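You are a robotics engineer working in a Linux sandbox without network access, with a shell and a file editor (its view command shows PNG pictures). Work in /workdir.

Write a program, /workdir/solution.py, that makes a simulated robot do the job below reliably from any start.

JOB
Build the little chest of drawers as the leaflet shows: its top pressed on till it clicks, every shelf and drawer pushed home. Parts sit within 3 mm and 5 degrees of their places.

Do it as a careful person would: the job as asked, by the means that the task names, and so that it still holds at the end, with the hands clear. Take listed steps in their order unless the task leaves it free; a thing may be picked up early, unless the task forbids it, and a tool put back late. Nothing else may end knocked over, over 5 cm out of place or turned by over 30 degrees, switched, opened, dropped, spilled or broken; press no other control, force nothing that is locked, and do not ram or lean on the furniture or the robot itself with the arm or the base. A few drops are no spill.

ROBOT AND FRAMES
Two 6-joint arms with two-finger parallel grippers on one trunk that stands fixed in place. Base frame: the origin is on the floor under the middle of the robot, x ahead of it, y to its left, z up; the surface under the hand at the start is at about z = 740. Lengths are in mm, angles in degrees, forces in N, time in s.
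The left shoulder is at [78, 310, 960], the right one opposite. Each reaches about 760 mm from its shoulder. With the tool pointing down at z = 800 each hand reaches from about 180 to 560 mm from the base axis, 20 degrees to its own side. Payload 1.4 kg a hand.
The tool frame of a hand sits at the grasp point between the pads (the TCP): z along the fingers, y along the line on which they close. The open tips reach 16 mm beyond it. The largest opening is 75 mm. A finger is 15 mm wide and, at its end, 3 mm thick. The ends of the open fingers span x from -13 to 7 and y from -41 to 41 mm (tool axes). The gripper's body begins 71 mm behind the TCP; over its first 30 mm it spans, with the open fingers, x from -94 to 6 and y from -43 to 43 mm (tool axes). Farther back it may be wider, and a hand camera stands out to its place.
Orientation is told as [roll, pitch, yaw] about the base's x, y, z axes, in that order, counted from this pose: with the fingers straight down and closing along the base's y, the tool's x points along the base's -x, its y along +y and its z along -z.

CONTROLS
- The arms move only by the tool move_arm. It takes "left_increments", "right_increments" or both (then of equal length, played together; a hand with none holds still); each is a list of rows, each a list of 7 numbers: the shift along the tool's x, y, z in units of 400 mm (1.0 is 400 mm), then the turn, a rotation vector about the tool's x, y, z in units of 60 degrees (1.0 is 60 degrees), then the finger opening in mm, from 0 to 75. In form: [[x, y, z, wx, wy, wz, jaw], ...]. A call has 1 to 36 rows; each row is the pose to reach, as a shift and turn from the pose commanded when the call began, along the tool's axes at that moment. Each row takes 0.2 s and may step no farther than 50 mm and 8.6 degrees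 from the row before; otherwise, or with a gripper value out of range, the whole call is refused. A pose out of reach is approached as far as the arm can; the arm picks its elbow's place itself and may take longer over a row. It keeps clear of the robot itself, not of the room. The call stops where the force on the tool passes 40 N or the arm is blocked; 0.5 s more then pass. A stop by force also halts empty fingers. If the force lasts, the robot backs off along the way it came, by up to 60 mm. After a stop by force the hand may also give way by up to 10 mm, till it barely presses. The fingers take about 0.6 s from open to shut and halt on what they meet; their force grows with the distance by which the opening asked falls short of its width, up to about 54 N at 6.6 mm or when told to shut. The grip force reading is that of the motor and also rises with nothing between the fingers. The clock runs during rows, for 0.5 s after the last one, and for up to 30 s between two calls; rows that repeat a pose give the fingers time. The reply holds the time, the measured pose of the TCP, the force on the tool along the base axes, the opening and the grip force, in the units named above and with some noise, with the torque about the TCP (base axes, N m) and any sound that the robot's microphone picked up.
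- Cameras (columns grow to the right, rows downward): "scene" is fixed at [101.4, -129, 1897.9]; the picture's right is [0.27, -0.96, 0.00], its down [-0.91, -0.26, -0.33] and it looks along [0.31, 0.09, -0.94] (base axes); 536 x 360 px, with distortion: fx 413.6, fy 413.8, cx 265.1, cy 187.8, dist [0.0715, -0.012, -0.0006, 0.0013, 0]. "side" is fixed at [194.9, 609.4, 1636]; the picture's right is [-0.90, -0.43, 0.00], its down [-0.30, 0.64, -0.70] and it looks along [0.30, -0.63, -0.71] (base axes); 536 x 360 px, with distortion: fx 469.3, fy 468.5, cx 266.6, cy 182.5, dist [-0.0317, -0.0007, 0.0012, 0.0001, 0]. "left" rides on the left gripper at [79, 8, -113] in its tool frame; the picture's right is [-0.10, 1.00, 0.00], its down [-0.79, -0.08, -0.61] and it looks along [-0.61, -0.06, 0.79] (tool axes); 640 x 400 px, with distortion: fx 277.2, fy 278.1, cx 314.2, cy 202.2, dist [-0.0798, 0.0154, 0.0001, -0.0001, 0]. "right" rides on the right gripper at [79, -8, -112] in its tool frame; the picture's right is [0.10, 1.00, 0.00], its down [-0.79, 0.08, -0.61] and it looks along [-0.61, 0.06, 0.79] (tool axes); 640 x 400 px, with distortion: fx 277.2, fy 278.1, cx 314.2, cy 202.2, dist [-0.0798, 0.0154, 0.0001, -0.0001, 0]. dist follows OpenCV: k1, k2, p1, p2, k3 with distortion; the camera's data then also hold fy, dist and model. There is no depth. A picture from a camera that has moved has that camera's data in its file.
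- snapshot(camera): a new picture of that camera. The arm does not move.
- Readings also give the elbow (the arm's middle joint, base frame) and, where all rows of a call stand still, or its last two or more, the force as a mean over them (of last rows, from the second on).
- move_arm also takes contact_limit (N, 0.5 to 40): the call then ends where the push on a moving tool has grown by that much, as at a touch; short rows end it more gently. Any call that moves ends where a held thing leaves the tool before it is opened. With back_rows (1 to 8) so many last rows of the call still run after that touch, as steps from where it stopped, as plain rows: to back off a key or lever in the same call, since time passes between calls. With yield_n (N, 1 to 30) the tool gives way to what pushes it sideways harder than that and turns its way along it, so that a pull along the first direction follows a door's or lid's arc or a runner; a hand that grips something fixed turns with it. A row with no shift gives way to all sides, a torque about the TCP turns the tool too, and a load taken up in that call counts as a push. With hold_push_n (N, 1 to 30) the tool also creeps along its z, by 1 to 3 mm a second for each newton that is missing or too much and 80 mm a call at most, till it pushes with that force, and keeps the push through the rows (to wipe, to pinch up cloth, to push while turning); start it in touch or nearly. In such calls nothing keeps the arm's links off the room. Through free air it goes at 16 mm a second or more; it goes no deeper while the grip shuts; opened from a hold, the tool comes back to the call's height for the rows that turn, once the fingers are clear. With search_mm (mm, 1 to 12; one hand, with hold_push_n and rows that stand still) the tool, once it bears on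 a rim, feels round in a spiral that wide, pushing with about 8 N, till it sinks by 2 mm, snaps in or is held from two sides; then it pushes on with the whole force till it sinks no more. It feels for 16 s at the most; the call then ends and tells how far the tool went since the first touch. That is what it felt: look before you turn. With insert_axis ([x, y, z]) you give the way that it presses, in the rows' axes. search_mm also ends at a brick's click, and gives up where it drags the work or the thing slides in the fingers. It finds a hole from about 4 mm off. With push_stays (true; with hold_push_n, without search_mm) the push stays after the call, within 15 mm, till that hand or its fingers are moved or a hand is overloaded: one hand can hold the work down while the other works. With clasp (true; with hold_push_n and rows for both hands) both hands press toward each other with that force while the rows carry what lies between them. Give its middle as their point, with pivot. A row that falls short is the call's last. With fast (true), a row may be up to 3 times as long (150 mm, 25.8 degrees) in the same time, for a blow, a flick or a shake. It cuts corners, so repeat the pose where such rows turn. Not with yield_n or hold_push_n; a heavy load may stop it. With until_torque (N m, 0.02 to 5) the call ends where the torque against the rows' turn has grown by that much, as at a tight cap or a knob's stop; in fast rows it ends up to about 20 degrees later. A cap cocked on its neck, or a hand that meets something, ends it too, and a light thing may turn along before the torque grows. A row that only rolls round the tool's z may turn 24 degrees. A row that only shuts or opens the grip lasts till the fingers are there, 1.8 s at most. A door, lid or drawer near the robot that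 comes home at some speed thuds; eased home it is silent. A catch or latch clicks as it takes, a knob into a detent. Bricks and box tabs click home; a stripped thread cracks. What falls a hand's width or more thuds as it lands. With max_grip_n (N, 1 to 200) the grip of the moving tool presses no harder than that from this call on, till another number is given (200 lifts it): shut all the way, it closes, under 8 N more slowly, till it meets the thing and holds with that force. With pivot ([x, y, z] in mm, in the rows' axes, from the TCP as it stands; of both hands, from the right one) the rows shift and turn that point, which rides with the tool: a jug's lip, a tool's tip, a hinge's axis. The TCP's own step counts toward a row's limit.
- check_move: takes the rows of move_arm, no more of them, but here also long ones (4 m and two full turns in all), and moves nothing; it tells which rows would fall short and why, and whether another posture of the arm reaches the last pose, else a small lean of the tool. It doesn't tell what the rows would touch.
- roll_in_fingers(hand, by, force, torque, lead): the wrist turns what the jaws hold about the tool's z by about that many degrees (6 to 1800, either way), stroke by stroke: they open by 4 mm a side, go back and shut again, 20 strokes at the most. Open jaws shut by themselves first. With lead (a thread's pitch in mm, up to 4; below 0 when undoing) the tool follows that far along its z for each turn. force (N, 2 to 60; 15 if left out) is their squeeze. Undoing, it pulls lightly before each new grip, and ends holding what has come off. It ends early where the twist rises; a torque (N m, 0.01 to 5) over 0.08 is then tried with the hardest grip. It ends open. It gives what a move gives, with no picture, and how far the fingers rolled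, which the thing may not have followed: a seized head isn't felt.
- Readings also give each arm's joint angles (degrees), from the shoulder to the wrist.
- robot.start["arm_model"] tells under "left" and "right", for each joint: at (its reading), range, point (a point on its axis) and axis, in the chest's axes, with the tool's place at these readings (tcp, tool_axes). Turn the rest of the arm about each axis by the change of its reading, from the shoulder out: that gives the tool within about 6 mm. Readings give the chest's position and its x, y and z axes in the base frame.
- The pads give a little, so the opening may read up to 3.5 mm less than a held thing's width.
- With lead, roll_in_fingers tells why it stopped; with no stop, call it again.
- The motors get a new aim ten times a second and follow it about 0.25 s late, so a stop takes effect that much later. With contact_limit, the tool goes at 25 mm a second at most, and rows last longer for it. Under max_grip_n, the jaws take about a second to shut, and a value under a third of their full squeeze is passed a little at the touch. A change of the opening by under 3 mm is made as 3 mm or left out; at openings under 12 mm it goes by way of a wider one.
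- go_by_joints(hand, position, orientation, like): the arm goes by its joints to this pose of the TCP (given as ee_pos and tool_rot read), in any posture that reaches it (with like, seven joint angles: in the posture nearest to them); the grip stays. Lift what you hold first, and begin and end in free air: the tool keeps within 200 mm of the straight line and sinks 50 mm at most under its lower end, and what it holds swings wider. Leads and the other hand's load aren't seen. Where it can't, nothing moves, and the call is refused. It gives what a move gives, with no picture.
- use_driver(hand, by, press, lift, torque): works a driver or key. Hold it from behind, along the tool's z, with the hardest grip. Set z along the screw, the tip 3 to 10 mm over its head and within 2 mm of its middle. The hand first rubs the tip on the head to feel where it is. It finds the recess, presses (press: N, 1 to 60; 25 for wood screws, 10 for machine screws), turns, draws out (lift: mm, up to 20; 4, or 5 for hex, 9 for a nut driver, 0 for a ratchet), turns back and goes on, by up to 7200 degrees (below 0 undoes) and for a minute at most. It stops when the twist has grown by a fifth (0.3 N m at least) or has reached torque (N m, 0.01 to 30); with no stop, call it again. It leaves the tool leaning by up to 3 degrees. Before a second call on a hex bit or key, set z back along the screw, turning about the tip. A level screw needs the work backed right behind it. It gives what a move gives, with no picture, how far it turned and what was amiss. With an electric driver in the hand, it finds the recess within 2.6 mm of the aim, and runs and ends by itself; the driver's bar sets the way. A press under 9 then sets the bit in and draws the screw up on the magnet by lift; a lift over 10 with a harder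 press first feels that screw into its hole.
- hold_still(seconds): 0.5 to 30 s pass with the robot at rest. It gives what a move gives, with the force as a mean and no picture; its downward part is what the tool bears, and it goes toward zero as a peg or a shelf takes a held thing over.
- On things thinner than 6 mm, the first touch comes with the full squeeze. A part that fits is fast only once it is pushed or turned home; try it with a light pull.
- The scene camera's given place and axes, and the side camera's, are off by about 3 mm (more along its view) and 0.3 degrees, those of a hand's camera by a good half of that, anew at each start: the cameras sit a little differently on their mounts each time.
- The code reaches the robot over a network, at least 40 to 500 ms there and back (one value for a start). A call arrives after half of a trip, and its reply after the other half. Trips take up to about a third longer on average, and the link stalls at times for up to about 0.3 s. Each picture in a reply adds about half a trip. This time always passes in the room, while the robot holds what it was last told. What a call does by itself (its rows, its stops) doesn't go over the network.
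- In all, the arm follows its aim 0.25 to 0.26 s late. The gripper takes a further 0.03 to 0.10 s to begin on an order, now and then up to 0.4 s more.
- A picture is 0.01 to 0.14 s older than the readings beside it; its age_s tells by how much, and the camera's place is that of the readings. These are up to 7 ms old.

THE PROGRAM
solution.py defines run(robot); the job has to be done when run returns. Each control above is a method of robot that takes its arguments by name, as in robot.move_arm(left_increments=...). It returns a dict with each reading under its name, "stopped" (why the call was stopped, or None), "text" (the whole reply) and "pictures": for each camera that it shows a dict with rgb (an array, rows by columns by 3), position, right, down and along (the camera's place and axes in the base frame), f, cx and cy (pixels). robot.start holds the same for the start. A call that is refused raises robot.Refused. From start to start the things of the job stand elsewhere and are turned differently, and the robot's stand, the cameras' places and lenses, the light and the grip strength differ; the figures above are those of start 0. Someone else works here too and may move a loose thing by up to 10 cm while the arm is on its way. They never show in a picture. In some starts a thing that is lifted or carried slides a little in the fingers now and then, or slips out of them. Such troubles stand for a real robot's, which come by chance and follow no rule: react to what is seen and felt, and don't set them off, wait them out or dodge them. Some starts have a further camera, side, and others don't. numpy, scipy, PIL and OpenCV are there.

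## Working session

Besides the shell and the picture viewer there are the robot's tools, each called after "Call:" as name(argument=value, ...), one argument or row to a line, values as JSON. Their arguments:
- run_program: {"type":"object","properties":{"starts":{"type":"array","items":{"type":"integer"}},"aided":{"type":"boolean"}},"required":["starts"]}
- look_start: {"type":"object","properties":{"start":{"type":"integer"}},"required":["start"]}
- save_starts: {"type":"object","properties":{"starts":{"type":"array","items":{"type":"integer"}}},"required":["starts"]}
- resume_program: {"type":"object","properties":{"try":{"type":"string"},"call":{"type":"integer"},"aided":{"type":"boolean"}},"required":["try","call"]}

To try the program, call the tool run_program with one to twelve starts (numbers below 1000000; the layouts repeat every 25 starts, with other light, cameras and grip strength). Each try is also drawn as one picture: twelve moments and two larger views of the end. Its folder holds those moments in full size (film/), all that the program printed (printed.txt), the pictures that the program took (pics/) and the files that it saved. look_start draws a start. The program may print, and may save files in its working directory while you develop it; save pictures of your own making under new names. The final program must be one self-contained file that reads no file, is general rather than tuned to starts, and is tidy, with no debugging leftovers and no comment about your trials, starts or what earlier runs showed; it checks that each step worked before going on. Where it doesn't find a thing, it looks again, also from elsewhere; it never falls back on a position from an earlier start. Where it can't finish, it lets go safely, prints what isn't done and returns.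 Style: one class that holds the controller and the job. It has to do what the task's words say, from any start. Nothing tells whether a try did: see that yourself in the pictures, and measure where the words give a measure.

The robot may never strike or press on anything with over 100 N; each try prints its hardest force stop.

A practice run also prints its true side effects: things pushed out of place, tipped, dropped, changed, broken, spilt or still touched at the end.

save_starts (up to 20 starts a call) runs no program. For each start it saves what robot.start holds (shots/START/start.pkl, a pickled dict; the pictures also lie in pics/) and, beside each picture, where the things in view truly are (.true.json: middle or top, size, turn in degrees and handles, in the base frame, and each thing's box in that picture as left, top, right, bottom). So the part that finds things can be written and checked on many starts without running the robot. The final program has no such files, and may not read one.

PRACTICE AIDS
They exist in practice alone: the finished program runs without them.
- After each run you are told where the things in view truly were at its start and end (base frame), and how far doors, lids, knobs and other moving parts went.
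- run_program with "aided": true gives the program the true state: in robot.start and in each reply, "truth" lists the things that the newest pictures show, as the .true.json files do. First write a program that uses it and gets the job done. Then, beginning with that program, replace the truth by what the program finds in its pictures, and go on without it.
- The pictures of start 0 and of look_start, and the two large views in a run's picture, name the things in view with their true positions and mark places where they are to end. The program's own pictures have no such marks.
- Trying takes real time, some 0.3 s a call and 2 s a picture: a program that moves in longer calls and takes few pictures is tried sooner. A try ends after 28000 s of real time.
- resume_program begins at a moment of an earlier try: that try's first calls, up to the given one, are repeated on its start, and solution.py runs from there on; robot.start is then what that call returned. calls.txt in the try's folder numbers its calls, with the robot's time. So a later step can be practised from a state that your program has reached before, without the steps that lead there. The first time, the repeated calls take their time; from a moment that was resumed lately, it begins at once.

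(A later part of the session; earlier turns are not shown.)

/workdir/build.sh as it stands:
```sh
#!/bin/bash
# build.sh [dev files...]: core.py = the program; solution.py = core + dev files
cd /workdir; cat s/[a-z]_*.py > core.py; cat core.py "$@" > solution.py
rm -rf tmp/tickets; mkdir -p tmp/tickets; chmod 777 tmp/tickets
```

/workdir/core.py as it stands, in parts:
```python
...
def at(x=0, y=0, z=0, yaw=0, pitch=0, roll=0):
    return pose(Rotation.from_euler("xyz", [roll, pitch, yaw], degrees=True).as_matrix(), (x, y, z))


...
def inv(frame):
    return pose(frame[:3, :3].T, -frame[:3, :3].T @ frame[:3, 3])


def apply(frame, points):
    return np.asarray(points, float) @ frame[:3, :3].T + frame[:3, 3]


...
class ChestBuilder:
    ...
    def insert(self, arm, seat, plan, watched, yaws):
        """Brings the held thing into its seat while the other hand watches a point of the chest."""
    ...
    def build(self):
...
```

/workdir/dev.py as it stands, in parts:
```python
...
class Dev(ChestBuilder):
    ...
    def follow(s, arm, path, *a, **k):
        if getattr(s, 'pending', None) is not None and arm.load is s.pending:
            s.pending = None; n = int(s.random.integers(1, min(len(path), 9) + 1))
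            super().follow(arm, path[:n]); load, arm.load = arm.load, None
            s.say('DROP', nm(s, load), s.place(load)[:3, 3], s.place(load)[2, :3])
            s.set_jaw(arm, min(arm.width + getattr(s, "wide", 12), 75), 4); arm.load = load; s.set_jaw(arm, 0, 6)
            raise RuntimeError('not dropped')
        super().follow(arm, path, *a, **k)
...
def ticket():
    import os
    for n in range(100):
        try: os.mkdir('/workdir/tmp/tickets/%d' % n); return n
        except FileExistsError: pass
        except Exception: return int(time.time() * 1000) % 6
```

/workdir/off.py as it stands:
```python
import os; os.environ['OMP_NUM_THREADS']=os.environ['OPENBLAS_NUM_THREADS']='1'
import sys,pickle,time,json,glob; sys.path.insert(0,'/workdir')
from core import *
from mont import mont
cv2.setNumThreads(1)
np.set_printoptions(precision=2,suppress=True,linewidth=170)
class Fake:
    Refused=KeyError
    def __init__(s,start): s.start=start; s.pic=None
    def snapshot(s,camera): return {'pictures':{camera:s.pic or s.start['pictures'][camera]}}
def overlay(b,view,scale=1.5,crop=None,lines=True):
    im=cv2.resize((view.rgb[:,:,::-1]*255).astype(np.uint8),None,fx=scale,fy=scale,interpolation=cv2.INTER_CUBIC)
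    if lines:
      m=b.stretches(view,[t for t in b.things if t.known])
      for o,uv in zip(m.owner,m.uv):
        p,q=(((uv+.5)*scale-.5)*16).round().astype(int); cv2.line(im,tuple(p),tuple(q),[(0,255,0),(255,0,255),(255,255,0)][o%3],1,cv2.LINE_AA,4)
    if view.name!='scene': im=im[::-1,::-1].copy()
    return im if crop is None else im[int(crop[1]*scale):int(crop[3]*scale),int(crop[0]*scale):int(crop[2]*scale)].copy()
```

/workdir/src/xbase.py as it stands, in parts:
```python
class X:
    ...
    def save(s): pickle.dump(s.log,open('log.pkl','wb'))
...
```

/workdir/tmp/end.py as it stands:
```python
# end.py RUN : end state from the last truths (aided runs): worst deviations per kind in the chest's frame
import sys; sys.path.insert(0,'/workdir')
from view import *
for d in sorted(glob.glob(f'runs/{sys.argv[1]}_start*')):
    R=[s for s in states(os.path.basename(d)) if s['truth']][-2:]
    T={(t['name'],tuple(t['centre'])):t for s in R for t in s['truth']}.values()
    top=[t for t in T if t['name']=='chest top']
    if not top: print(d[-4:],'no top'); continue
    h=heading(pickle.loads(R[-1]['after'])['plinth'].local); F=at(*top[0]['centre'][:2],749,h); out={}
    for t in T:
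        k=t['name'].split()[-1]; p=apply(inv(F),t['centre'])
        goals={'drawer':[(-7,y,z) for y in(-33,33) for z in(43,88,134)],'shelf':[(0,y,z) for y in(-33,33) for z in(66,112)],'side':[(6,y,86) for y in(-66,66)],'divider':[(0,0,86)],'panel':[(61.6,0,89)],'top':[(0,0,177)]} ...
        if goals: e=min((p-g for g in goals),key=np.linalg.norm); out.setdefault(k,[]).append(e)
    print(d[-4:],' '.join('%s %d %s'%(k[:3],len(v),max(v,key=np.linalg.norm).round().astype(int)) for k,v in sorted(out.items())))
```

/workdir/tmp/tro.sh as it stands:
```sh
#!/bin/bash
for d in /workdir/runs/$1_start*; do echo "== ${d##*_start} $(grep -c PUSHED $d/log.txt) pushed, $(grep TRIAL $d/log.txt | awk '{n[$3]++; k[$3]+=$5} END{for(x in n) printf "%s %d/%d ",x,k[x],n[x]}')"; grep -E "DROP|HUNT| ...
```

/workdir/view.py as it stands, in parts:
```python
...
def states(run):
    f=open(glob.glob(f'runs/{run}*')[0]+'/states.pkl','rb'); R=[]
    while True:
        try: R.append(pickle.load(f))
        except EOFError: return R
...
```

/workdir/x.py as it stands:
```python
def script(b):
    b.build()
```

Call:
run_program(
  starts=[2100,2102,2104,2105,2107,2109,2112,2119,2122,2124],
  aided=true,
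)

```text
start 2100: the program ran to its end; ended at 1725 s after 820 calls; force stops 0; side effects: none; picture: runs/031_start2100/film.png
truly, at the start (base frame, mm): chest side middle [556.0, 228.0, 833.0], turned -90.0 degrees; chest divider middle [550.0, 184.0, 833.0], turned -90.0 degrees; chest side middle [556.0, 140.0, 833.0], turned -90.0 degrees; chest back panel middle [550.0, 267.0, 820.0], turned 0.0 degrees; chest shelf middle [375.0, 250.0, 761.0], turned -90.0 degrees; chest shelf middle [375.0, 164.0, 761.0], turned -90.0 degrees; chest shelf middle [375.0, 78.0, 761.0], turned -90.0 degrees; chest shelf middle [375.0, -8.0, 761.0], turned -90.0 degrees; blue screw drawer middle [439.0, -551.0, 768.0], turned 160.0 degrees; blue screw drawer middle [542.0, -310.0, 768.0], turned -90.0 degrees; yellow screw drawer middle [381.0, -281.0, 768.0], turned -16.0 degrees; yellow screw drawer middle [552.0, -557.0, 768.0], turned -156.0 degrees; red screw drawer middle [543.0, -395.0, 768.0], turned -90.0 degrees; red screw drawer middle [383.0, -395.0, 768.0], turned -90.0 degrees; chest top middle [545.0, 27.0, 771.0], turned 0.0 degrees; chest parts board middle [465.0, -150.0, 755.0], turned -90.0 degrees
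truly, at the end (base frame, mm): chest side middle [591.0, -63.0, 835.0], turned -134.0 degrees; chest divider middle [541.0, -107.0, 835.0], turned -134.0 degrees; chest side middle [500.0, -158.0, 835.0], turned -134.0 degrees; chest back panel middle [586.0, -150.0, 838.0], turned -134.0 degrees; chest shelf middle [564.0, -84.0, 861.0], turned -134.0 degrees; chest shelf middle [519.0, -131.0, 861.0], turned -134.0 degrees; chest shelf middle [564.0, -83.0, 815.0], turned -133.0 degrees; chest shelf middle [519.0, -131.0, 815.0], turned -134.0 degrees; blue screw drawer middle [560.0, -78.0, 792.0], turned -133.0 degrees; blue screw drawer middle [515.0, -126.0, 792.0], turned -134.0 degrees; yellow screw drawer middle [514.0, -126.0, 837.0], turned -134.0 degrees; yellow screw drawer middle [560.0, -78.0, 837.0], turned -134.0 degrees; red screw drawer middle [560.0, -78.0, 883.0], turned -134.0 degrees; red screw drawer middle [515.0, -126.0, 883.0], turned -133.0 degrees; chest top middle [541.0, -106.0, 926.0], turned 47.0 degrees

start 2102: the program ran to its end; ended at 1792 s after 836 calls; force stops 0; side effects: none; picture: runs/031_start2102/film.png
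truly, at the start (base frame, mm): chest side middle [556.0, 178.0, 833.0], turned -90.0 degrees; chest divider middle [550.0, 134.0, 833.0], turned -90.0 degrees; chest side middle [556.0, 90.0, 833.0], turned -90.0 degrees; chest back panel middle [550.0, 217.0, 820.0], turned 0.0 degrees; chest shelf middle [375.0, 200.0, 761.0], turned -90.0 degrees; chest shelf middle [375.0, 114.0, 761.0], turned -90.0 degrees; chest shelf middle [375.0, 28.0, 761.0], turned -90.0 degrees; chest shelf middle [375.0, -58.0, 761.0], turned -90.0 degrees; blue screw drawer middle [316.0, -536.0, 768.0], turned 164.0 degrees; blue screw drawer middle [542.0, -360.0, 768.0], turned -90.0 degrees; yellow screw drawer middle [382.0, -360.0, 768.0], turned -90.0 degrees; yellow screw drawer middle [545.0, -560.0, 768.0], turned 149.0 degrees; red screw drawer middle [543.0, -445.0, 768.0], turned -90.0 degrees; red screw drawer middle [340.0, -206.0, 768.0], turned 12.0 degrees; chest top middle [545.0, -23.0, 771.0], turned 0.0 degrees; chest parts board middle [465.0, -200.0, 755.0], turned -90.0 degrees
truly, at the end (base frame, mm): chest side middle [586.0, -116.0, 835.0], turned -136.0 degrees; chest divider middle [534.0, -158.0, 835.0], turned -136.0 degrees; chest side middle [492.0, -208.0, 835.0], turned -136.0 degrees; chest back panel middle [578.0, -202.0, 838.0], turned -136.0 degrees; chest shelf middle [558.0, -135.0, 861.0], turned -136.0 degrees; chest shelf middle [512.0, -181.0, 861.0], turned -136.0 degrees; chest shelf middle [558.0, -135.0, 815.0], turned -136.0 degrees; chest shelf middle [511.0, -182.0, 815.0], turned -136.0 degrees; blue screw drawer middle [554.0, -130.0, 792.0], turned -135.0 degrees; blue screw drawer middle [506.0, -177.0, 792.0], turned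 -136.0 degrees; yellow screw drawer middle [554.0, -130.0, 837.0], turned -135.0 degrees; yellow screw drawer middle [506.0, -177.0, 837.0], turned -136.0 degrees; red screw drawer middle [555.0, -130.0, 883.0], turned -136.0 degrees; red screw drawer middle [506.0, -177.0, 883.0], turned -135.0 degrees; chest top middle [534.0, -157.0, 926.0], turned 44.0 degrees

start 2104: the program ran to its end; ended at 1938 s after 787 calls; force stops 0; side effects: none; picture: runs/031_start2104/film.png
truly, at the start (base frame, mm): chest side middle [556.0, 178.0, 833.0], turned -90.0 degrees; chest divider middle [550.0, 134.0, 833.0], turned -90.0 degrees; chest side middle [556.0, 90.0, 833.0], turned -90.0 degrees; chest back panel middle [550.0, 217.0, 820.0], turned 0.0 degrees; chest shelf middle [375.0, 200.0, 761.0], turned -90.0 degrees; chest shelf middle [375.0, 114.0, 761.0], turned -90.0 degrees; chest shelf middle [375.0, 28.0, 761.0], turned -90.0 degrees; chest shelf middle [375.0, -58.0, 761.0], turned -90.0 degrees; blue screw drawer middle [374.0, -317.0, 768.0], turned 43.0 degrees; blue screw drawer middle [542.0, -360.0, 768.0], turned -90.0 degrees; yellow screw drawer middle [336.0, -173.0, 768.0], turned 73.0 degrees; yellow screw drawer middle [582.0, -555.0, 768.0], turned -179.0 degrees; red screw drawer middle [543.0, -445.0, 768.0], turned -90.0 degrees; red screw drawer middle [383.0, -445.0, 768.0], turned -90.0 degrees; chest top middle [545.0, -23.0, 771.0], turned 0.0 degrees; chest parts board middle [465.0, -200.0, 755.0], turned -90.0 degrees
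truly, at the end (base frame, mm): chest side middle [584.0, -110.0, 835.0], turned -134.0 degrees; chest divider middle [534.0, -154.0, 835.0], turned -134.0 degrees; chest side middle [493.0, -205.0, 835.0], turned -134.0 degrees; chest back panel middle [579.0, -197.0, 838.0], turned -134.0 degrees; chest shelf middle [558.0, -130.0, 861.0], turned -134.0 degrees; chest shelf middle [512.0, -178.0, 861.0], turned -134.0 degrees; chest shelf middle [557.0, -130.0, 815.0], turned -134.0 degrees; chest shelf middle [512.0, -178.0, 815.0], turned -134.0 degrees; blue screw drawer middle [507.0, -174.0, 792.0], turned -134.0 degrees; blue screw drawer middle [553.0, -126.0, 792.0], turned -134.0 degrees; yellow screw drawer middle [552.0, -126.0, 837.0], turned -134.0 degrees; yellow screw drawer middle [507.0, -174.0, 837.0], turned -134.0 degrees; red screw drawer middle [553.0, -126.0, 883.0], turned -134.0 degrees; red screw drawer middle [507.0, -174.0, 883.0], turned -134.0 degrees; chest top middle [534.0, -153.0, 926.0], turned 46.0 degrees

start 2105: the program ran to its end; ended at 1951 s after 775 calls; force stops 0; side effects: none; picture: runs/031_start2105/film.png
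truly, at the start (base frame, mm): chest side middle [556.0, 278.0, 833.0], turned -90.0 degrees; chest divider middle [550.0, 234.0, 833.0], turned -90.0 degrees; chest side middle [556.0, 190.0, 833.0], turned -90.0 degrees; chest back panel middle [550.0, 317.0, 820.0], turned 0.0 degrees; chest shelf middle [375.0, 300.0, 761.0], turned -90.0 degrees; chest shelf middle [375.0, 214.0, 761.0], turned -90.0 degrees; chest shelf middle [375.0, 128.0, 761.0], turned -90.0 degrees; chest shelf middle [375.0, 42.0, 761.0], turned -90.0 degrees; blue screw drawer middle [343.0, -469.0, 768.0], turned -49.0 degrees; blue screw drawer middle [453.0, -264.0, 768.0], turned 86.0 degrees; yellow screw drawer middle [388.0, -147.0, 768.0], turned 149.0 degrees; yellow screw drawer middle [534.0, -492.0, 768.0], turned 152.0 degrees; red screw drawer middle [543.0, -345.0, 768.0], turned -90.0 degrees; red screw drawer middle [383.0, -345.0, 768.0], turned -90.0 degrees; chest top middle [545.0, 77.0, 771.0], turned 0.0 degrees; chest parts board middle [465.0, -100.0, 755.0], turned -90.0 degrees
truly, at the end (base frame, mm): chest side middle [585.0, -37.0, 835.0], turned -139.0 degrees; chest divider middle [531.0, -75.0, 835.0], turned -139.0 degrees; chest side middle [486.0, -123.0, 835.0], turned -139.0 degrees; chest back panel middle [572.0, -122.0, 838.0], turned -139.0 degrees; chest shelf middle [557.0, -55.0, 861.0], turned -139.0 degrees; chest shelf middle [507.0, -98.0, 861.0], turned -139.0 degrees; chest shelf middle [557.0, -55.0, 815.0], turned -139.0 degrees; chest shelf middle [507.0, -98.0, 815.0], turned -139.0 degrees; blue screw drawer middle [553.0, -49.0, 792.0], turned -139.0 degrees; blue screw drawer middle [503.0, -92.0, 792.0], turned -139.0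 degrees; yellow screw drawer middle [503.0, -92.0, 837.0], turned -139.0 degrees; yellow screw drawer middle [553.0, -49.0, 837.0], turned -139.0 degrees; red screw drawer middle [503.0, -93.0, 883.0], turned -139.0 degrees; red screw drawer middle [553.0, -49.0, 883.0], turned -139.0 degrees; chest top middle [531.0, -75.0, 926.0], turned 41.0 degrees; hinge box middle [360.0, -735.0, 748.0], turned -6.0 degrees

start 2107: the program ran to its end; ended at 1764 s after 840 calls; force stops 0; side effects: none; picture: runs/031_start2107/film.png
truly, at the start (base frame, mm): chest side middle [506.0, 328.0, 833.0], turned -90.0 degrees; chest divider middle [500.0, 284.0, 833.0], turned -90.0 degrees; chest side middle [506.0, 240.0, 833.0], turned -90.0 degrees; chest back panel middle [500.0, 367.0, 820.0], turned 0.0 degrees; chest shelf middle [325.0, 350.0, 761.0], turned -90.0 degrees; chest shelf middle [325.0, 264.0, 761.0], turned -90.0 degrees; chest shelf middle [325.0, 178.0, 761.0], turned -90.0 degrees; chest shelf middle [325.0, 92.0, 761.0], turned -90.0 degrees; blue screw drawer middle [296.0, -428.0, 768.0], turned 61.0 degrees; blue screw drawer middle [493.0, -210.0, 768.0], turned -90.0 degrees; yellow screw drawer middle [298.0, -200.0, 768.0], turned 58.0 degrees; yellow screw drawer middle [496.0, -458.0, 768.0], turned -142.0 degrees; red screw drawer middle [494.0, -345.0, 768.0], turned -90.0 degrees; red screw drawer middle [333.0, -295.0, 768.0], turned -90.0 degrees; chest top middle [523.0, 114.0, 771.0], turned -178.0 degrees; chest plinth middle [480.0, -60.0, 761.0], turned -90.0 degrees
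truly, at the end (base frame, mm): chest side middle [569.0, -32.0, 835.0], turned -142.0 degrees; chest divider middle [513.0, -67.0, 835.0], turned -142.0 degrees; chest side middle [464.0, -112.0, 835.0], turned -142.0 degrees; chest back panel middle [551.0, -116.0, 838.0], turned -142.0 degrees; chest shelf middle [540.0, -48.0, 861.0], turned -142.0 degrees; chest shelf middle [488.0, -88.0, 861.0], turned -142.0 degrees; chest shelf middle [540.0, -48.0, 815.0], turned -142.0 degrees; chest shelf middle [487.0, -88.0, 815.0], turned -143.0 degrees; blue screw drawer middle [484.0, -82.0, 792.0], turned -142.0 degrees; blue screw drawer middle [536.0, -42.0, 792.0], turned -142.0 degrees; yellow screw drawer middle [484.0, -82.0, 837.0], turned -142.0 degrees; yellow screw drawer middle [535.0, -43.0, 837.0], turned -142.0 degrees; red screw drawer middle [536.0, -43.0, 883.0], turned -142.0 degrees; red screw drawer middle [484.0, -82.0, 883.0], turned -142.0 degrees; chest top middle [513.0, -67.0, 926.0], turned -142.0 degrees; hinge box middle [310.0, -685.0, 748.0], turned -6.0 degrees

start 2109: the program ran to its end; ended at 1960 s after 944 calls; force stops 0; side effects: none; picture: runs/031_start2109/film.png
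truly, at the start (base frame, mm): chest side middle [506.0, 278.0, 833.0], turned -90.0 degrees; chest divider middle [500.0, 234.0, 833.0], turned -90.0 degrees; chest side middle [506.0, 190.0, 833.0], turned -90.0 degrees; chest back panel middle [500.0, 317.0, 820.0], turned 0.0 degrees; chest shelf middle [325.0, 300.0, 761.0], turned -90.0 degrees; chest shelf middle [325.0, 214.0, 761.0], turned -90.0 degrees; chest shelf middle [325.0, 128.0, 761.0], turned -90.0 degrees; chest shelf middle [325.0, 42.0, 761.0], turned -90.0 degrees; blue screw drawer middle [299.0, -419.0, 768.0], turned 93.0 degrees; blue screw drawer middle [492.0, -260.0, 768.0], turned -90.0 degrees; yellow screw drawer middle [324.0, -179.0, 768.0], turned 42.0 degrees; yellow screw drawer middle [384.0, -530.0, 768.0], turned -47.0 degrees; red screw drawer middle [493.0, -345.0, 768.0], turned -90.0 degrees; red screw drawer middle [322.0, -336.0, 768.0], turned 93.0 degrees; chest top middle [495.0, 77.0, 771.0], turned 0.0 degrees; chest parts board middle [415.0, -100.0, 755.0], turned -90.0 degrees
truly, at the end (base frame, mm): chest side middle [537.0, -42.0, 835.0], turned -135.0 degrees; chest divider middle [486.0, -85.0, 835.0], turned -135.0 degrees; chest side middle [444.0, -136.0, 835.0], turned -135.0 degrees; chest back panel middle [530.0, -129.0, 838.0], turned -135.0 degrees; chest shelf middle [510.0, -63.0, 861.0], turned -135.0 degrees; chest shelf middle [464.0, -109.0, 861.0], turned -135.0 degrees; chest shelf middle [510.0, -63.0, 815.0], turned -135.0 degrees; chest shelf middle [464.0, -109.0, 815.0], turned -135.0 degrees; blue screw drawer middle [459.0, -104.0, 792.0], turned -135.0 degrees; blue screw drawer middle [505.0, -57.0, 792.0], turned -135.0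 degrees; yellow screw drawer middle [506.0, -57.0, 837.0], turned -135.0 degrees; yellow screw drawer middle [459.0, -104.0, 837.0], turned -135.0 degrees; red screw drawer middle [506.0, -57.0, 883.0], turned -135.0 degrees; red screw drawer middle [459.0, -104.0, 883.0], turned -135.0 degrees; chest top middle [486.0, -85.0, 926.0], turned 45.0 degrees; hinge box middle [310.0, -735.0, 748.0], turned -6.0 degrees

start 2112: the program ran to its end; ended at 1762 s after 800 calls; force stops 0; side effects: none; picture: runs/031_start2112/film.png
truly, at the start (base frame, mm): chest side middle [556.0, 178.0, 833.0], turned -90.0 degrees; chest divider middle [550.0, 134.0, 833.0], turned -90.0 degrees; chest side middle [556.0, 90.0, 833.0], turned -90.0 degrees; chest back panel middle [550.0, 217.0, 820.0], turned 0.0 degrees; chest shelf middle [375.0, 200.0, 761.0], turned -90.0 degrees; chest shelf middle [375.0, 114.0, 761.0], turned -90.0 degrees; chest shelf middle [375.0, 28.0, 761.0], turned -90.0 degrees; chest shelf middle [375.0, -58.0, 761.0], turned -90.0 degrees; blue screw drawer middle [344.0, -581.0, 768.0], turned 76.0 degrees; blue screw drawer middle [542.0, -360.0, 768.0], turned -90.0 degrees; yellow screw drawer middle [339.0, -188.0, 768.0], turned 42.0 degrees; yellow screw drawer middle [551.0, -605.0, 768.0], turned -106.0 degrees; red screw drawer middle [543.0, -445.0, 768.0], turned -90.0 degrees; red screw drawer middle [320.0, -386.0, 768.0], turned 31.0 degrees; chest top middle [556.0, -30.0, 771.0], turned -170.0 degrees; chest parts board middle [465.0, -200.0, 755.0], turned -90.0 degrees
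truly, at the end (base frame, mm): chest side middle [583.0, -112.0, 835.0], turned -134.0 degrees; chest divider middle [533.0, -155.0, 835.0], turned -134.0 degrees; chest side middle [492.0, -207.0, 835.0], turned -134.0 degrees; chest back panel middle [579.0, -198.0, 838.0], turned -134.0 degrees; chest shelf middle [556.0, -132.0, 861.0], turned -134.0 degrees; chest shelf middle [511.0, -180.0, 861.0], turned -133.0 degrees; chest shelf middle [556.0, -132.0, 815.0], turned -134.0 degrees; chest shelf middle [511.0, -180.0, 815.0], turned -134.0 degrees; blue screw drawer middle [552.0, -127.0, 792.0], turned -134.0 degrees; blue screw drawer middle [506.0, -176.0, 792.0], turned -134.0 degrees; yellow screw drawer middle [552.0, -127.0, 837.0], turned -134.0 degrees; yellow screw drawer middle [505.0, -176.0, 837.0], turned -134.0 degrees; red screw drawer middle [552.0, -127.0, 883.0], turned -134.0 degrees; red screw drawer middle [506.0, -176.0, 883.0], turned -134.0 degrees; chest top middle [533.0, -155.0, 926.0], turned -134.0 degrees

start 2119: the program ran to its end; ended at 2011 s after 965 calls; force stops 0; side effects: none; picture: runs/031_start2119/film.png
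truly, at the start (base frame, mm): chest side middle [506.0, 278.0, 833.0], turned -90.0 degrees; chest divider middle [500.0, 234.0, 833.0], turned -90.0 degrees; chest side middle [506.0, 190.0, 833.0], turned -90.0 degrees; chest back panel middle [500.0, 317.0, 820.0], turned 0.0 degrees; chest shelf middle [325.0, 300.0, 761.0], turned -90.0 degrees; chest shelf middle [325.0, 214.0, 761.0], turned -90.0 degrees; chest shelf middle [325.0, 128.0, 761.0], turned -90.0 degrees; chest shelf middle [325.0, 42.0, 761.0], turned -90.0 degrees; blue screw drawer middle [288.0, -147.0, 768.0], turned -172.0 degrees; blue screw drawer middle [480.0, -249.0, 768.0], turned -78.0 degrees; yellow screw drawer middle [332.0, -260.0, 768.0], turned -90.0 degrees; yellow screw drawer middle [496.0, -455.0, 768.0], turned -157.0 degrees; red screw drawer middle [349.0, -506.0, 768.0], turned -9.0 degrees; red screw drawer middle [354.0, -363.0, 768.0], turned -68.0 degrees; chest top middle [495.0, 77.0, 771.0], turned 0.0 degrees; chest plinth middle [480.0, -110.0, 761.0], turned -90.0 degrees
truly, at the end (base frame, mm): chest side middle [554.0, -58.0, 835.0], turned -138.0 degrees; chest divider middle [501.0, -98.0, 835.0], turned -138.0 degrees; chest side middle [457.0, -147.0, 835.0], turned -138.0 degrees; chest back panel middle [543.0, -144.0, 838.0], turned -137.0 degrees; chest shelf middle [526.0, -77.0, 861.0], turned -138.0 degrees; chest shelf middle [478.0, -121.0, 861.0], turned -138.0 degrees; chest shelf middle [526.0, -76.0, 815.0], turned -137.0 degrees; chest shelf middle [478.0, -121.0, 815.0], turned -138.0 degrees; blue screw drawer middle [473.0, -116.0, 792.0], turned -137.0 degrees; blue screw drawer middle [522.0, -71.0, 792.0], turned -137.0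 degrees; yellow screw drawer middle [521.0, -71.0, 837.0], turned -137.0 degrees; yellow screw drawer middle [474.0, -116.0, 837.0], turned -137.0 degrees; red screw drawer middle [522.0, -71.0, 883.0], turned -137.0 degrees; red screw drawer middle [473.0, -116.0, 883.0], turned -137.0 degrees; chest top middle [501.0, -98.0, 926.0], turned 43.0 degrees; hinge box middle [310.0, -735.0, 748.0], turned -6.0 degrees

start 2122: the program ran to its end; ended at 1815 s after 817 calls; force stops 0; side effects: none; picture: runs/031_start2122/film.png
truly, at the start (base frame, mm): chest side middle [556.0, 178.0, 833.0], turned -90.0 degrees; chest divider middle [550.0, 134.0, 833.0], turned -90.0 degrees; chest side middle [556.0, 90.0, 833.0], turned -90.0 degrees; chest back panel middle [550.0, 217.0, 820.0], turned 0.0 degrees; chest shelf middle [375.0, 200.0, 761.0], turned -90.0 degrees; chest shelf middle [375.0, 114.0, 761.0], turned -90.0 degrees; chest shelf middle [375.0, 28.0, 761.0], turned -90.0 degrees; chest shelf middle [375.0, -58.0, 761.0], turned -90.0 degrees; blue screw drawer middle [331.0, -560.0, 768.0], turned 126.0 degrees; blue screw drawer middle [348.0, -137.0, 768.0], turned 93.0 degrees; yellow screw drawer middle [324.0, -271.0, 768.0], turned 22.0 degrees; yellow screw drawer middle [535.0, -620.0, 768.0], turned 156.0 degrees; red screw drawer middle [565.0, -479.0, 768.0], turned 109.0 degrees; red screw drawer middle [383.0, -445.0, 768.0], turned -90.0 degrees; chest top middle [545.0, -23.0, 771.0], turned 0.0 degrees; chest parts board middle [465.0, -200.0, 755.0], turned -90.0 degrees
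truly, at the end (base frame, mm): chest side middle [586.0, -115.0, 835.0], turned -135.0 degrees; chest divider middle [535.0, -158.0, 835.0], turned -135.0 degrees; chest side middle [492.0, -209.0, 835.0], turned -135.0 degrees; chest back panel middle [579.0, -202.0, 838.0], turned -135.0 degrees; chest shelf middle [559.0, -135.0, 861.0], turned -135.0 degrees; chest shelf middle [512.0, -181.0, 861.0], turned -135.0 degrees; chest shelf middle [559.0, -135.0, 815.0], turned -135.0 degrees; chest shelf middle [512.0, -182.0, 815.0], turned -135.0 degrees; blue screw drawer middle [554.0, -130.0, 792.0], turned -135.0 degrees; blue screw drawer middle [507.0, -177.0, 792.0], turned -135.0 degrees; yellow screw drawer middle [507.0, -177.0, 837.0], turned -135.0 degrees; yellow screw drawer middle [554.0, -130.0, 837.0], turned -135.0 degrees; red screw drawer middle [507.0, -177.0, 883.0], turned -135.0 degrees; red screw drawer middle [555.0, -130.0, 883.0], turned -135.0 degrees; chest top middle [535.0, -158.0, 926.0], turned 45.0 degrees

start 2124: the program ran to its end; ended at 1980 s after 899 calls; force stops 0; side effects: none; picture: runs/031_start2124/film.png
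truly, at the start (base frame, mm): chest side middle [556.0, 228.0, 833.0], turned -90.0 degrees; chest divider middle [550.0, 184.0, 833.0], turned -90.0 degrees; chest side middle [556.0, 140.0, 833.0], turned -90.0 degrees; chest back panel middle [550.0, 267.0, 820.0], turned 0.0 degrees; chest shelf middle [375.0, 250.0, 761.0], turned -90.0 degrees; chest shelf middle [375.0, 164.0, 761.0], turned -90.0 degrees; chest shelf middle [375.0, 78.0, 761.0], turned -90.0 degrees; chest shelf middle [375.0, -8.0, 761.0], turned -90.0 degrees; blue screw drawer middle [351.0, -516.0, 768.0], turned 78.0 degrees; blue screw drawer middle [392.0, -157.0, 768.0], turned -171.0 degrees; yellow screw drawer middle [369.0, -295.0, 768.0], turned 90.0 degrees; yellow screw drawer middle [518.0, -516.0, 768.0], turned -161.0 degrees; red screw drawer middle [543.0, -395.0, 768.0], turned -90.0 degrees; red screw drawer middle [383.0, -395.0, 768.0], turned -90.0 degrees; chest top middle [545.0, 27.0, 771.0], turned 0.0 degrees; chest parts board middle [465.0, -150.0, 755.0], turned -90.0 degrees
truly, at the end (base frame, mm): chest side middle [598.0, -76.0, 835.0], turned -139.0 degrees; chest divider middle [543.0, -115.0, 835.0], turned -139.0 degrees; chest side middle [497.0, -162.0, 835.0], turned -139.0 degrees; chest back panel middle [584.0, -162.0, 838.0], turned -139.0 degrees; chest shelf middle [569.0, -95.0, 861.0], turned -139.0 degrees; chest shelf middle [519.0, -137.0, 861.0], turned -139.0 degrees; chest shelf middle [569.0, -94.0, 815.0], turned -139.0 degrees; chest shelf middle [519.0, -137.0, 815.0], turned -140.0 degrees; blue screw drawer middle [515.0, -132.0, 792.0], turned -139.0 degrees; blue screw drawer middle [565.0, -88.0, 792.0], turned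 -139.0 degrees; yellow screw drawer middle [565.0, -88.0, 837.0], turned -139.0 degrees; yellow screw drawer middle [515.0, -132.0, 837.0], turned -139.0 degrees; red screw drawer middle [515.0, -132.0, 883.0], turned -139.0 degrees; red screw drawer middle [565.0, -89.0, 883.0], turned -139.0 degrees; chest top middle [543.0, -115.0, 926.0], turned 41.0 degrees
```

```bash
cd /workdir; python tmp/end.py 031; tmp/tro.sh 031 8 130 | grep -v "SLID\|FORCE"
```

```text
2100 div 1 [ 1 -1  0] dra 6 [2 1 0] pan 1 [1 0 0] she 4 [ 1 -1  0] sid 2 [1 0 0] top 1 [0 0 0]
2102 div 1 [ 1 -1  0] dra 6 [2 1 0] pan 1 [1 0 0] she 4 [ 2 -1  0] sid 2 [1 0 0] top 1 [0 0 0]
2104 div 1 [ 1 -1  0] dra 6 [ 2 -1  0] pan 1 [1 0 0] she 4 [2 0 0] sid 2 [1 0 0] top 1 [0 0 0]
2105 div 1 [0 0 0] dra 6 [3 0 0] pan 1 [1 1 0] she 4 [2 0 0] sid 2 [1 1 0] top 1 [0 0 0]
2107 div 1 [0 0 0] dra 6 [2 0 0] pan 1 [0 0 0] she 4 [1 0 0] sid 2 [0 0 0] top 1 [0 0 0]
2109 div 1 [0 0 0] dra 6 [1 1 0] pan 1 [1 0 0] she 4 [1 0 0] sid 2 [0 0 0] top 1 [0 0 0]
2112 div 1 [0 0 0] dra 6 [ 2 -1  0] pan 1 [1 1 0] she 4 [2 0 0] sid 2 [1 0 0] top 1 [0 0 0]
2119 div 1 [0 0 0] dra 6 [2 1 0] pan 1 [1 0 0] she 4 [2 1 0] sid 2 [1 1 0] top 1 [0 0 0]
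2122 div 1 [0 0 0] dra 6 [1 0 0] pan 1 [1 1 0] she 4 [1 0 0] sid 2 [-1  1  0] top 1 [0 0 0]
2124 div 1 [0 0 0] dra 6 [2 1 0] pan 1 [1 1 0] she 4 [2 0 0] sid 2 [0 1 0] top 1 [0 0 0]
== 2100 10 pushed, Dr 2/2 B 1/1 S 5/5 T 1/1 Dy 2/2 U 3/4 Db 2/2 
[697] red drawer in the drawer is not where it was
== 2102 10 pushed, Dr 2/2 B 1/1 S 4/4 T 1/1 Dy 2/2 U 3/4 Db 2/2 
[771] red drawer in the drawer is not where it was +
== 2104 10 pushed, Dr 2/2 B 1/1 S 4/4 T 1/1 Dy 2/2 U 3/4 Db 2/2 
== 2105 10 pushed, Dr 2/2 B 1/1 S 4/4 T 1/1 Dy 2/2 U 3/3 Db 2/2 
== 2107 10 pushed, Dr 2/2 B 1/1 S 4/4 T 1/1 Dy 2/2 U 3/3 Db 2/2 
== 2109 10 pushed, Dr 2/2 B 1/1 S 4/4 T 1/1 Dy 2/3 U 3/4 Db 2/2 
[799] red drawer in the drawer has slid in the fingers
== 2112 10 pushed, Dr 2/2 B 1/1 S 4/4 T 1/1 Dy 2/2 U 3/3 Db 2/2 
== 2119 10 pushed, Dr 2/2 B 1/1 S 4/8 T 1/1 Dy 2/2 U 3/3 Db 2/2 
== 2122 10 pushed, Dr 2/2 B 1/1 S 4/5 T 1/1 Dy 2/2 U 3/3 Db 2/2 
[756] red drawer in the drawer is not where it was
== 2124 10 pushed, Dr 2/2 B 1/1 S 4/5 T 1/1 Dy 2/2 U 3/6 Db 2/2 
[768] red drawer in the drawer slipped
[779] HUNT r0 4 [376.7, 21.5, 776.3] -34.82 up [0.0, 0.0, 10.0] 6s
```

```bash
cd /workdir && cat tmp/end.py; ls runs/031_start2105/film; python -c "
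from PIL import Image
im=Image.open('runs/031_start2105/film.png'); print(im.size); w,h=im.size; im.crop((0,int(h*.58),w,h)).save('tmp/a.png')"
```

```text
# end.py RUN : end state from the last truths (aided runs): worst deviations per kind in the chest's frame
import sys; sys.path.insert(0,'/workdir')
from view import *
for d in sorted(glob.glob(f'runs/{sys.argv[1]}_start*')):
    R=[s for s in states(os.path.basename(d)) if s['truth']][-2:]
    T={(t['name'],tuple(t['centre'])):t for s in R for t in s['truth']}.values()
    top=[t for t in T if t['name']=='chest top']
    if not top: print(d[-4:],'no top'); continue
    h=heading(pickle.loads(R[-1]['after'])['plinth'].local); F=at(*top[0]['centre'][:2],749,h); out={}
    for t in T:
        k=t['name'].split()[-1]; p=apply(inv(F),t['centre'])
        goals={'drawer':[(-7,y,z) for y in(-33,33) for z in(43,88,134)],'shelf':[(0,y,z) for y in(-33,33) for z in(66,112)],'side':[(6,y,86) for y in(-66,66)],'divider':[(0,0,86)],'panel':[(61.6,0,89)],'top':[(0,0,177)]}.get(k)
        if goals: e=min((p-g for g in goals),key=np.linalg.norm); out.setdefault(k,[]).append(e)
    print(d[-4:],' '.join('%s %d %s'%(k[:3],len(v),max(v,key=np.linalg.norm).round().astype(int)) for k,v in sorted(out.items())))
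00_0s.png
01_66s.png
02_119s.png
03_196s.png
04_323s.png
05_446s.png
06_692s.png
07_905s.png
08_1120s.png
09_1388s.png
10_1625s.png
11_1951s.png
(1280, 1000)
```

View /workdir/tmp/a.png

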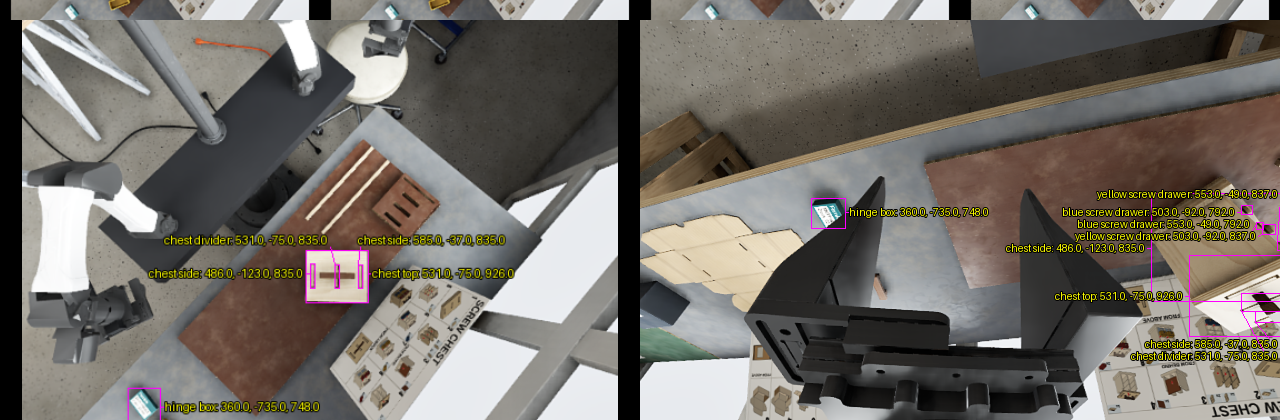

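```bash
cd /workdir && cat > tmp/end2.py <<'EOF'
import sys; sys.path.insert(0,'/workdir')
from view import *
out={}
for d in sorted(glob.glob('runs/02[6-9]_start*')+glob.glob('runs/03*_start*')):
    try: R=[s for s in states(os.path.basename(d)) if s['truth']][-2:]
    except Exception: continue
    T={(t['name'],tuple(t['centre'])):t for s in R for t in s['truth']}.values()
    if sum('drawer' in t['name'] and t['centre'][2]>785 for t in T)<6: continue
    top=[t for t in T if t['name']=='chest top']
    h=np.mean([t['yaw'] for t in T if t['name'] in('chest side','chest shelf','chest divider')])+90; F=at(*top[0]['centre'][:2],749,h)
    for t in T:
        k=t['name'].split()[-1]; p=apply(inv(F),t['centre'])
        if abs(p[0])<90 and abs(p[1])<90: out.setdefault(k,[]).append(np.r_[p[0],abs(p[1]),t['size']])
for k,v in out.items(): v=np.array(v); print(k,len(v),'mean',v.mean(0),'sd',v.std(0)[:2],'min',v.min(0)[:2],'max',v.max(0)[:2])
EOF
python tmp/end2.py
```

```text
side 68 mean [  6.25  65.89  12.   128.   163.  ] sd [0.51 0.33] min [ 5.22 65.38] max [ 7.51 67.11]
divider 34 mean [  0.25   0.21  12.   116.   163.  ] sd [0.38 0.33] min [-0.  0.] max [1.41 0.78]
panel 34 mean [ 62.63   0.42 127.     6.   130.  ] sd [0.42 0.28] min [62.01  0.  ] max [63.7  1.1]
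shelf 136 mean [  1.32  32.84  60.   116.     6.  ] sd [0.53 0.46] min [ 0.  31.8] max [ 2.36 34.04]
drawer 204 mean [ -5.56  33.1   52.   130.    38.  ] sd [0.47 0.64] min [-6.6  31.83] max [-4.37 34.54]
top 34 mean [ -0.   0. 168. 140.  44.] sd [0. 0.] min [-0.  0.] max [0. 0.]
board 33 mean [-36.07  71.66 880.   340.    31.  ] sd [19.92 11.93] min [-78.41  47.42] max [-14.94  89.17]
plinth 1 mean [  0.   0. 168. 148.  24.] sd [0. 0.] min [0. 0.] max [0. 0.]
```

```bash
cd /workdir; cp -r s s_031; cat tmp/x_drops.py tmp/tro.sh; grep -h "TROUBLE.*slipped\|TROUBLE.*slid in" runs/02[1-35-9]_*/log.txt runs/03*/log.txt | sed 's/^\[[0-9]*\] TROUBLE //' | sort | uniq -c; ls -d runs/02[1-35-9]_* runs/03* | wc -l
```

```text
def script(b):
    n = ticket() % 6
    b.drops = [['top', 'shelf1', 'b0', 'y1', 'y1'], ['right', 'shelf2'], ['divid', 'r1'], ['left', 'y0', 'y0'], ['shelf0', 'shelf0', 'r0', 'r0'], ['top', 'top', 'shelf3', 'b1', 'b1']][n]
    b.wide = 60 if n in (1, 3) else 12
    b.say('DROPS', b.drops)
    b.build()
#!/bin/bash
for d in /workdir/runs/$1_start*; do echo "== ${d##*_start} $(grep -c PUSHED $d/log.txt) pushed, $(grep TRIAL $d/log.txt | awk '{n[$3]++; k[$3]+=$5} END{for(x in n) printf "%s %d/%d ",x,k[x],n[x]}')"; grep -E "DROP|HUNT|TROUBLE|Traceback|Error|thud|pop|SLID|leant|FORCE" $d/log.txt | sed -E 's/TROUBLE (slide a |stand the |slide the |press the |lay the )?//' | cut -c1-${3:-100} | awk '{k=$0; sub(/^\[[0-9]+\] /,"",k); if(k!=p) printf "%s%s",(NR>1?"\n":""),$0; else printf " +"; p=k} END{if(NR)print ""}' | head -${2:-20}; done
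      3 lay the top aside the top slipped
      2 press the top on the top slipped
      2 set the plinth the plinth slipped
      7 slide a blue drawer in the drawer has slid in the fingers
      2 slide a blue drawer in the drawer slipped
      1 slide a blue drawer in the drawer slipped out of the fingers
      3 slide a red drawer in the drawer has slid in the fingers
      2 slide a red drawer in the drawer slipped
      3 slide a wood shelf in the shelf slipped
      1 slide a wood shelf in the shelf slipped out of the fingers
      8 slide a yellow drawer in the drawer has slid in the fingers
      3 slide a yellow drawer in the drawer slipped
      1 slide a yellow drawer in the drawer slipped out of the fingers
      1 slide the back down the back has slid in the fingers
      1 stand the divider the divider has slid in the fingers
      2 stand the left side the left side has slid in the fingers
      2 stand the right side the right side has slid in the fingers
62
```

```bash
cd /workdir && cat > tmp/x_drops.py <<'EOF'
def script(b):
    rng = np.random.default_rng(int(time.time()) + 1000 * ticket())
    class Chance:
        def __contains__(s, name): return rng.random() < {'back': 0, 'right': .1, 'divid': .1, 'left': .1, 'top': .25}.get(name, .2)
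        def remove(s, name): pass
    b.drops = Chance(); b.wide = 14
    b.random = rng
    b.build()
EOF
sed -i 's/min(len(path), 9) + 1/min(len(path), 15) + 1/' dev.py; cp tmp/x_drops.py x.py; ./build.sh dev.py x.py
```

```text
(no output)
```

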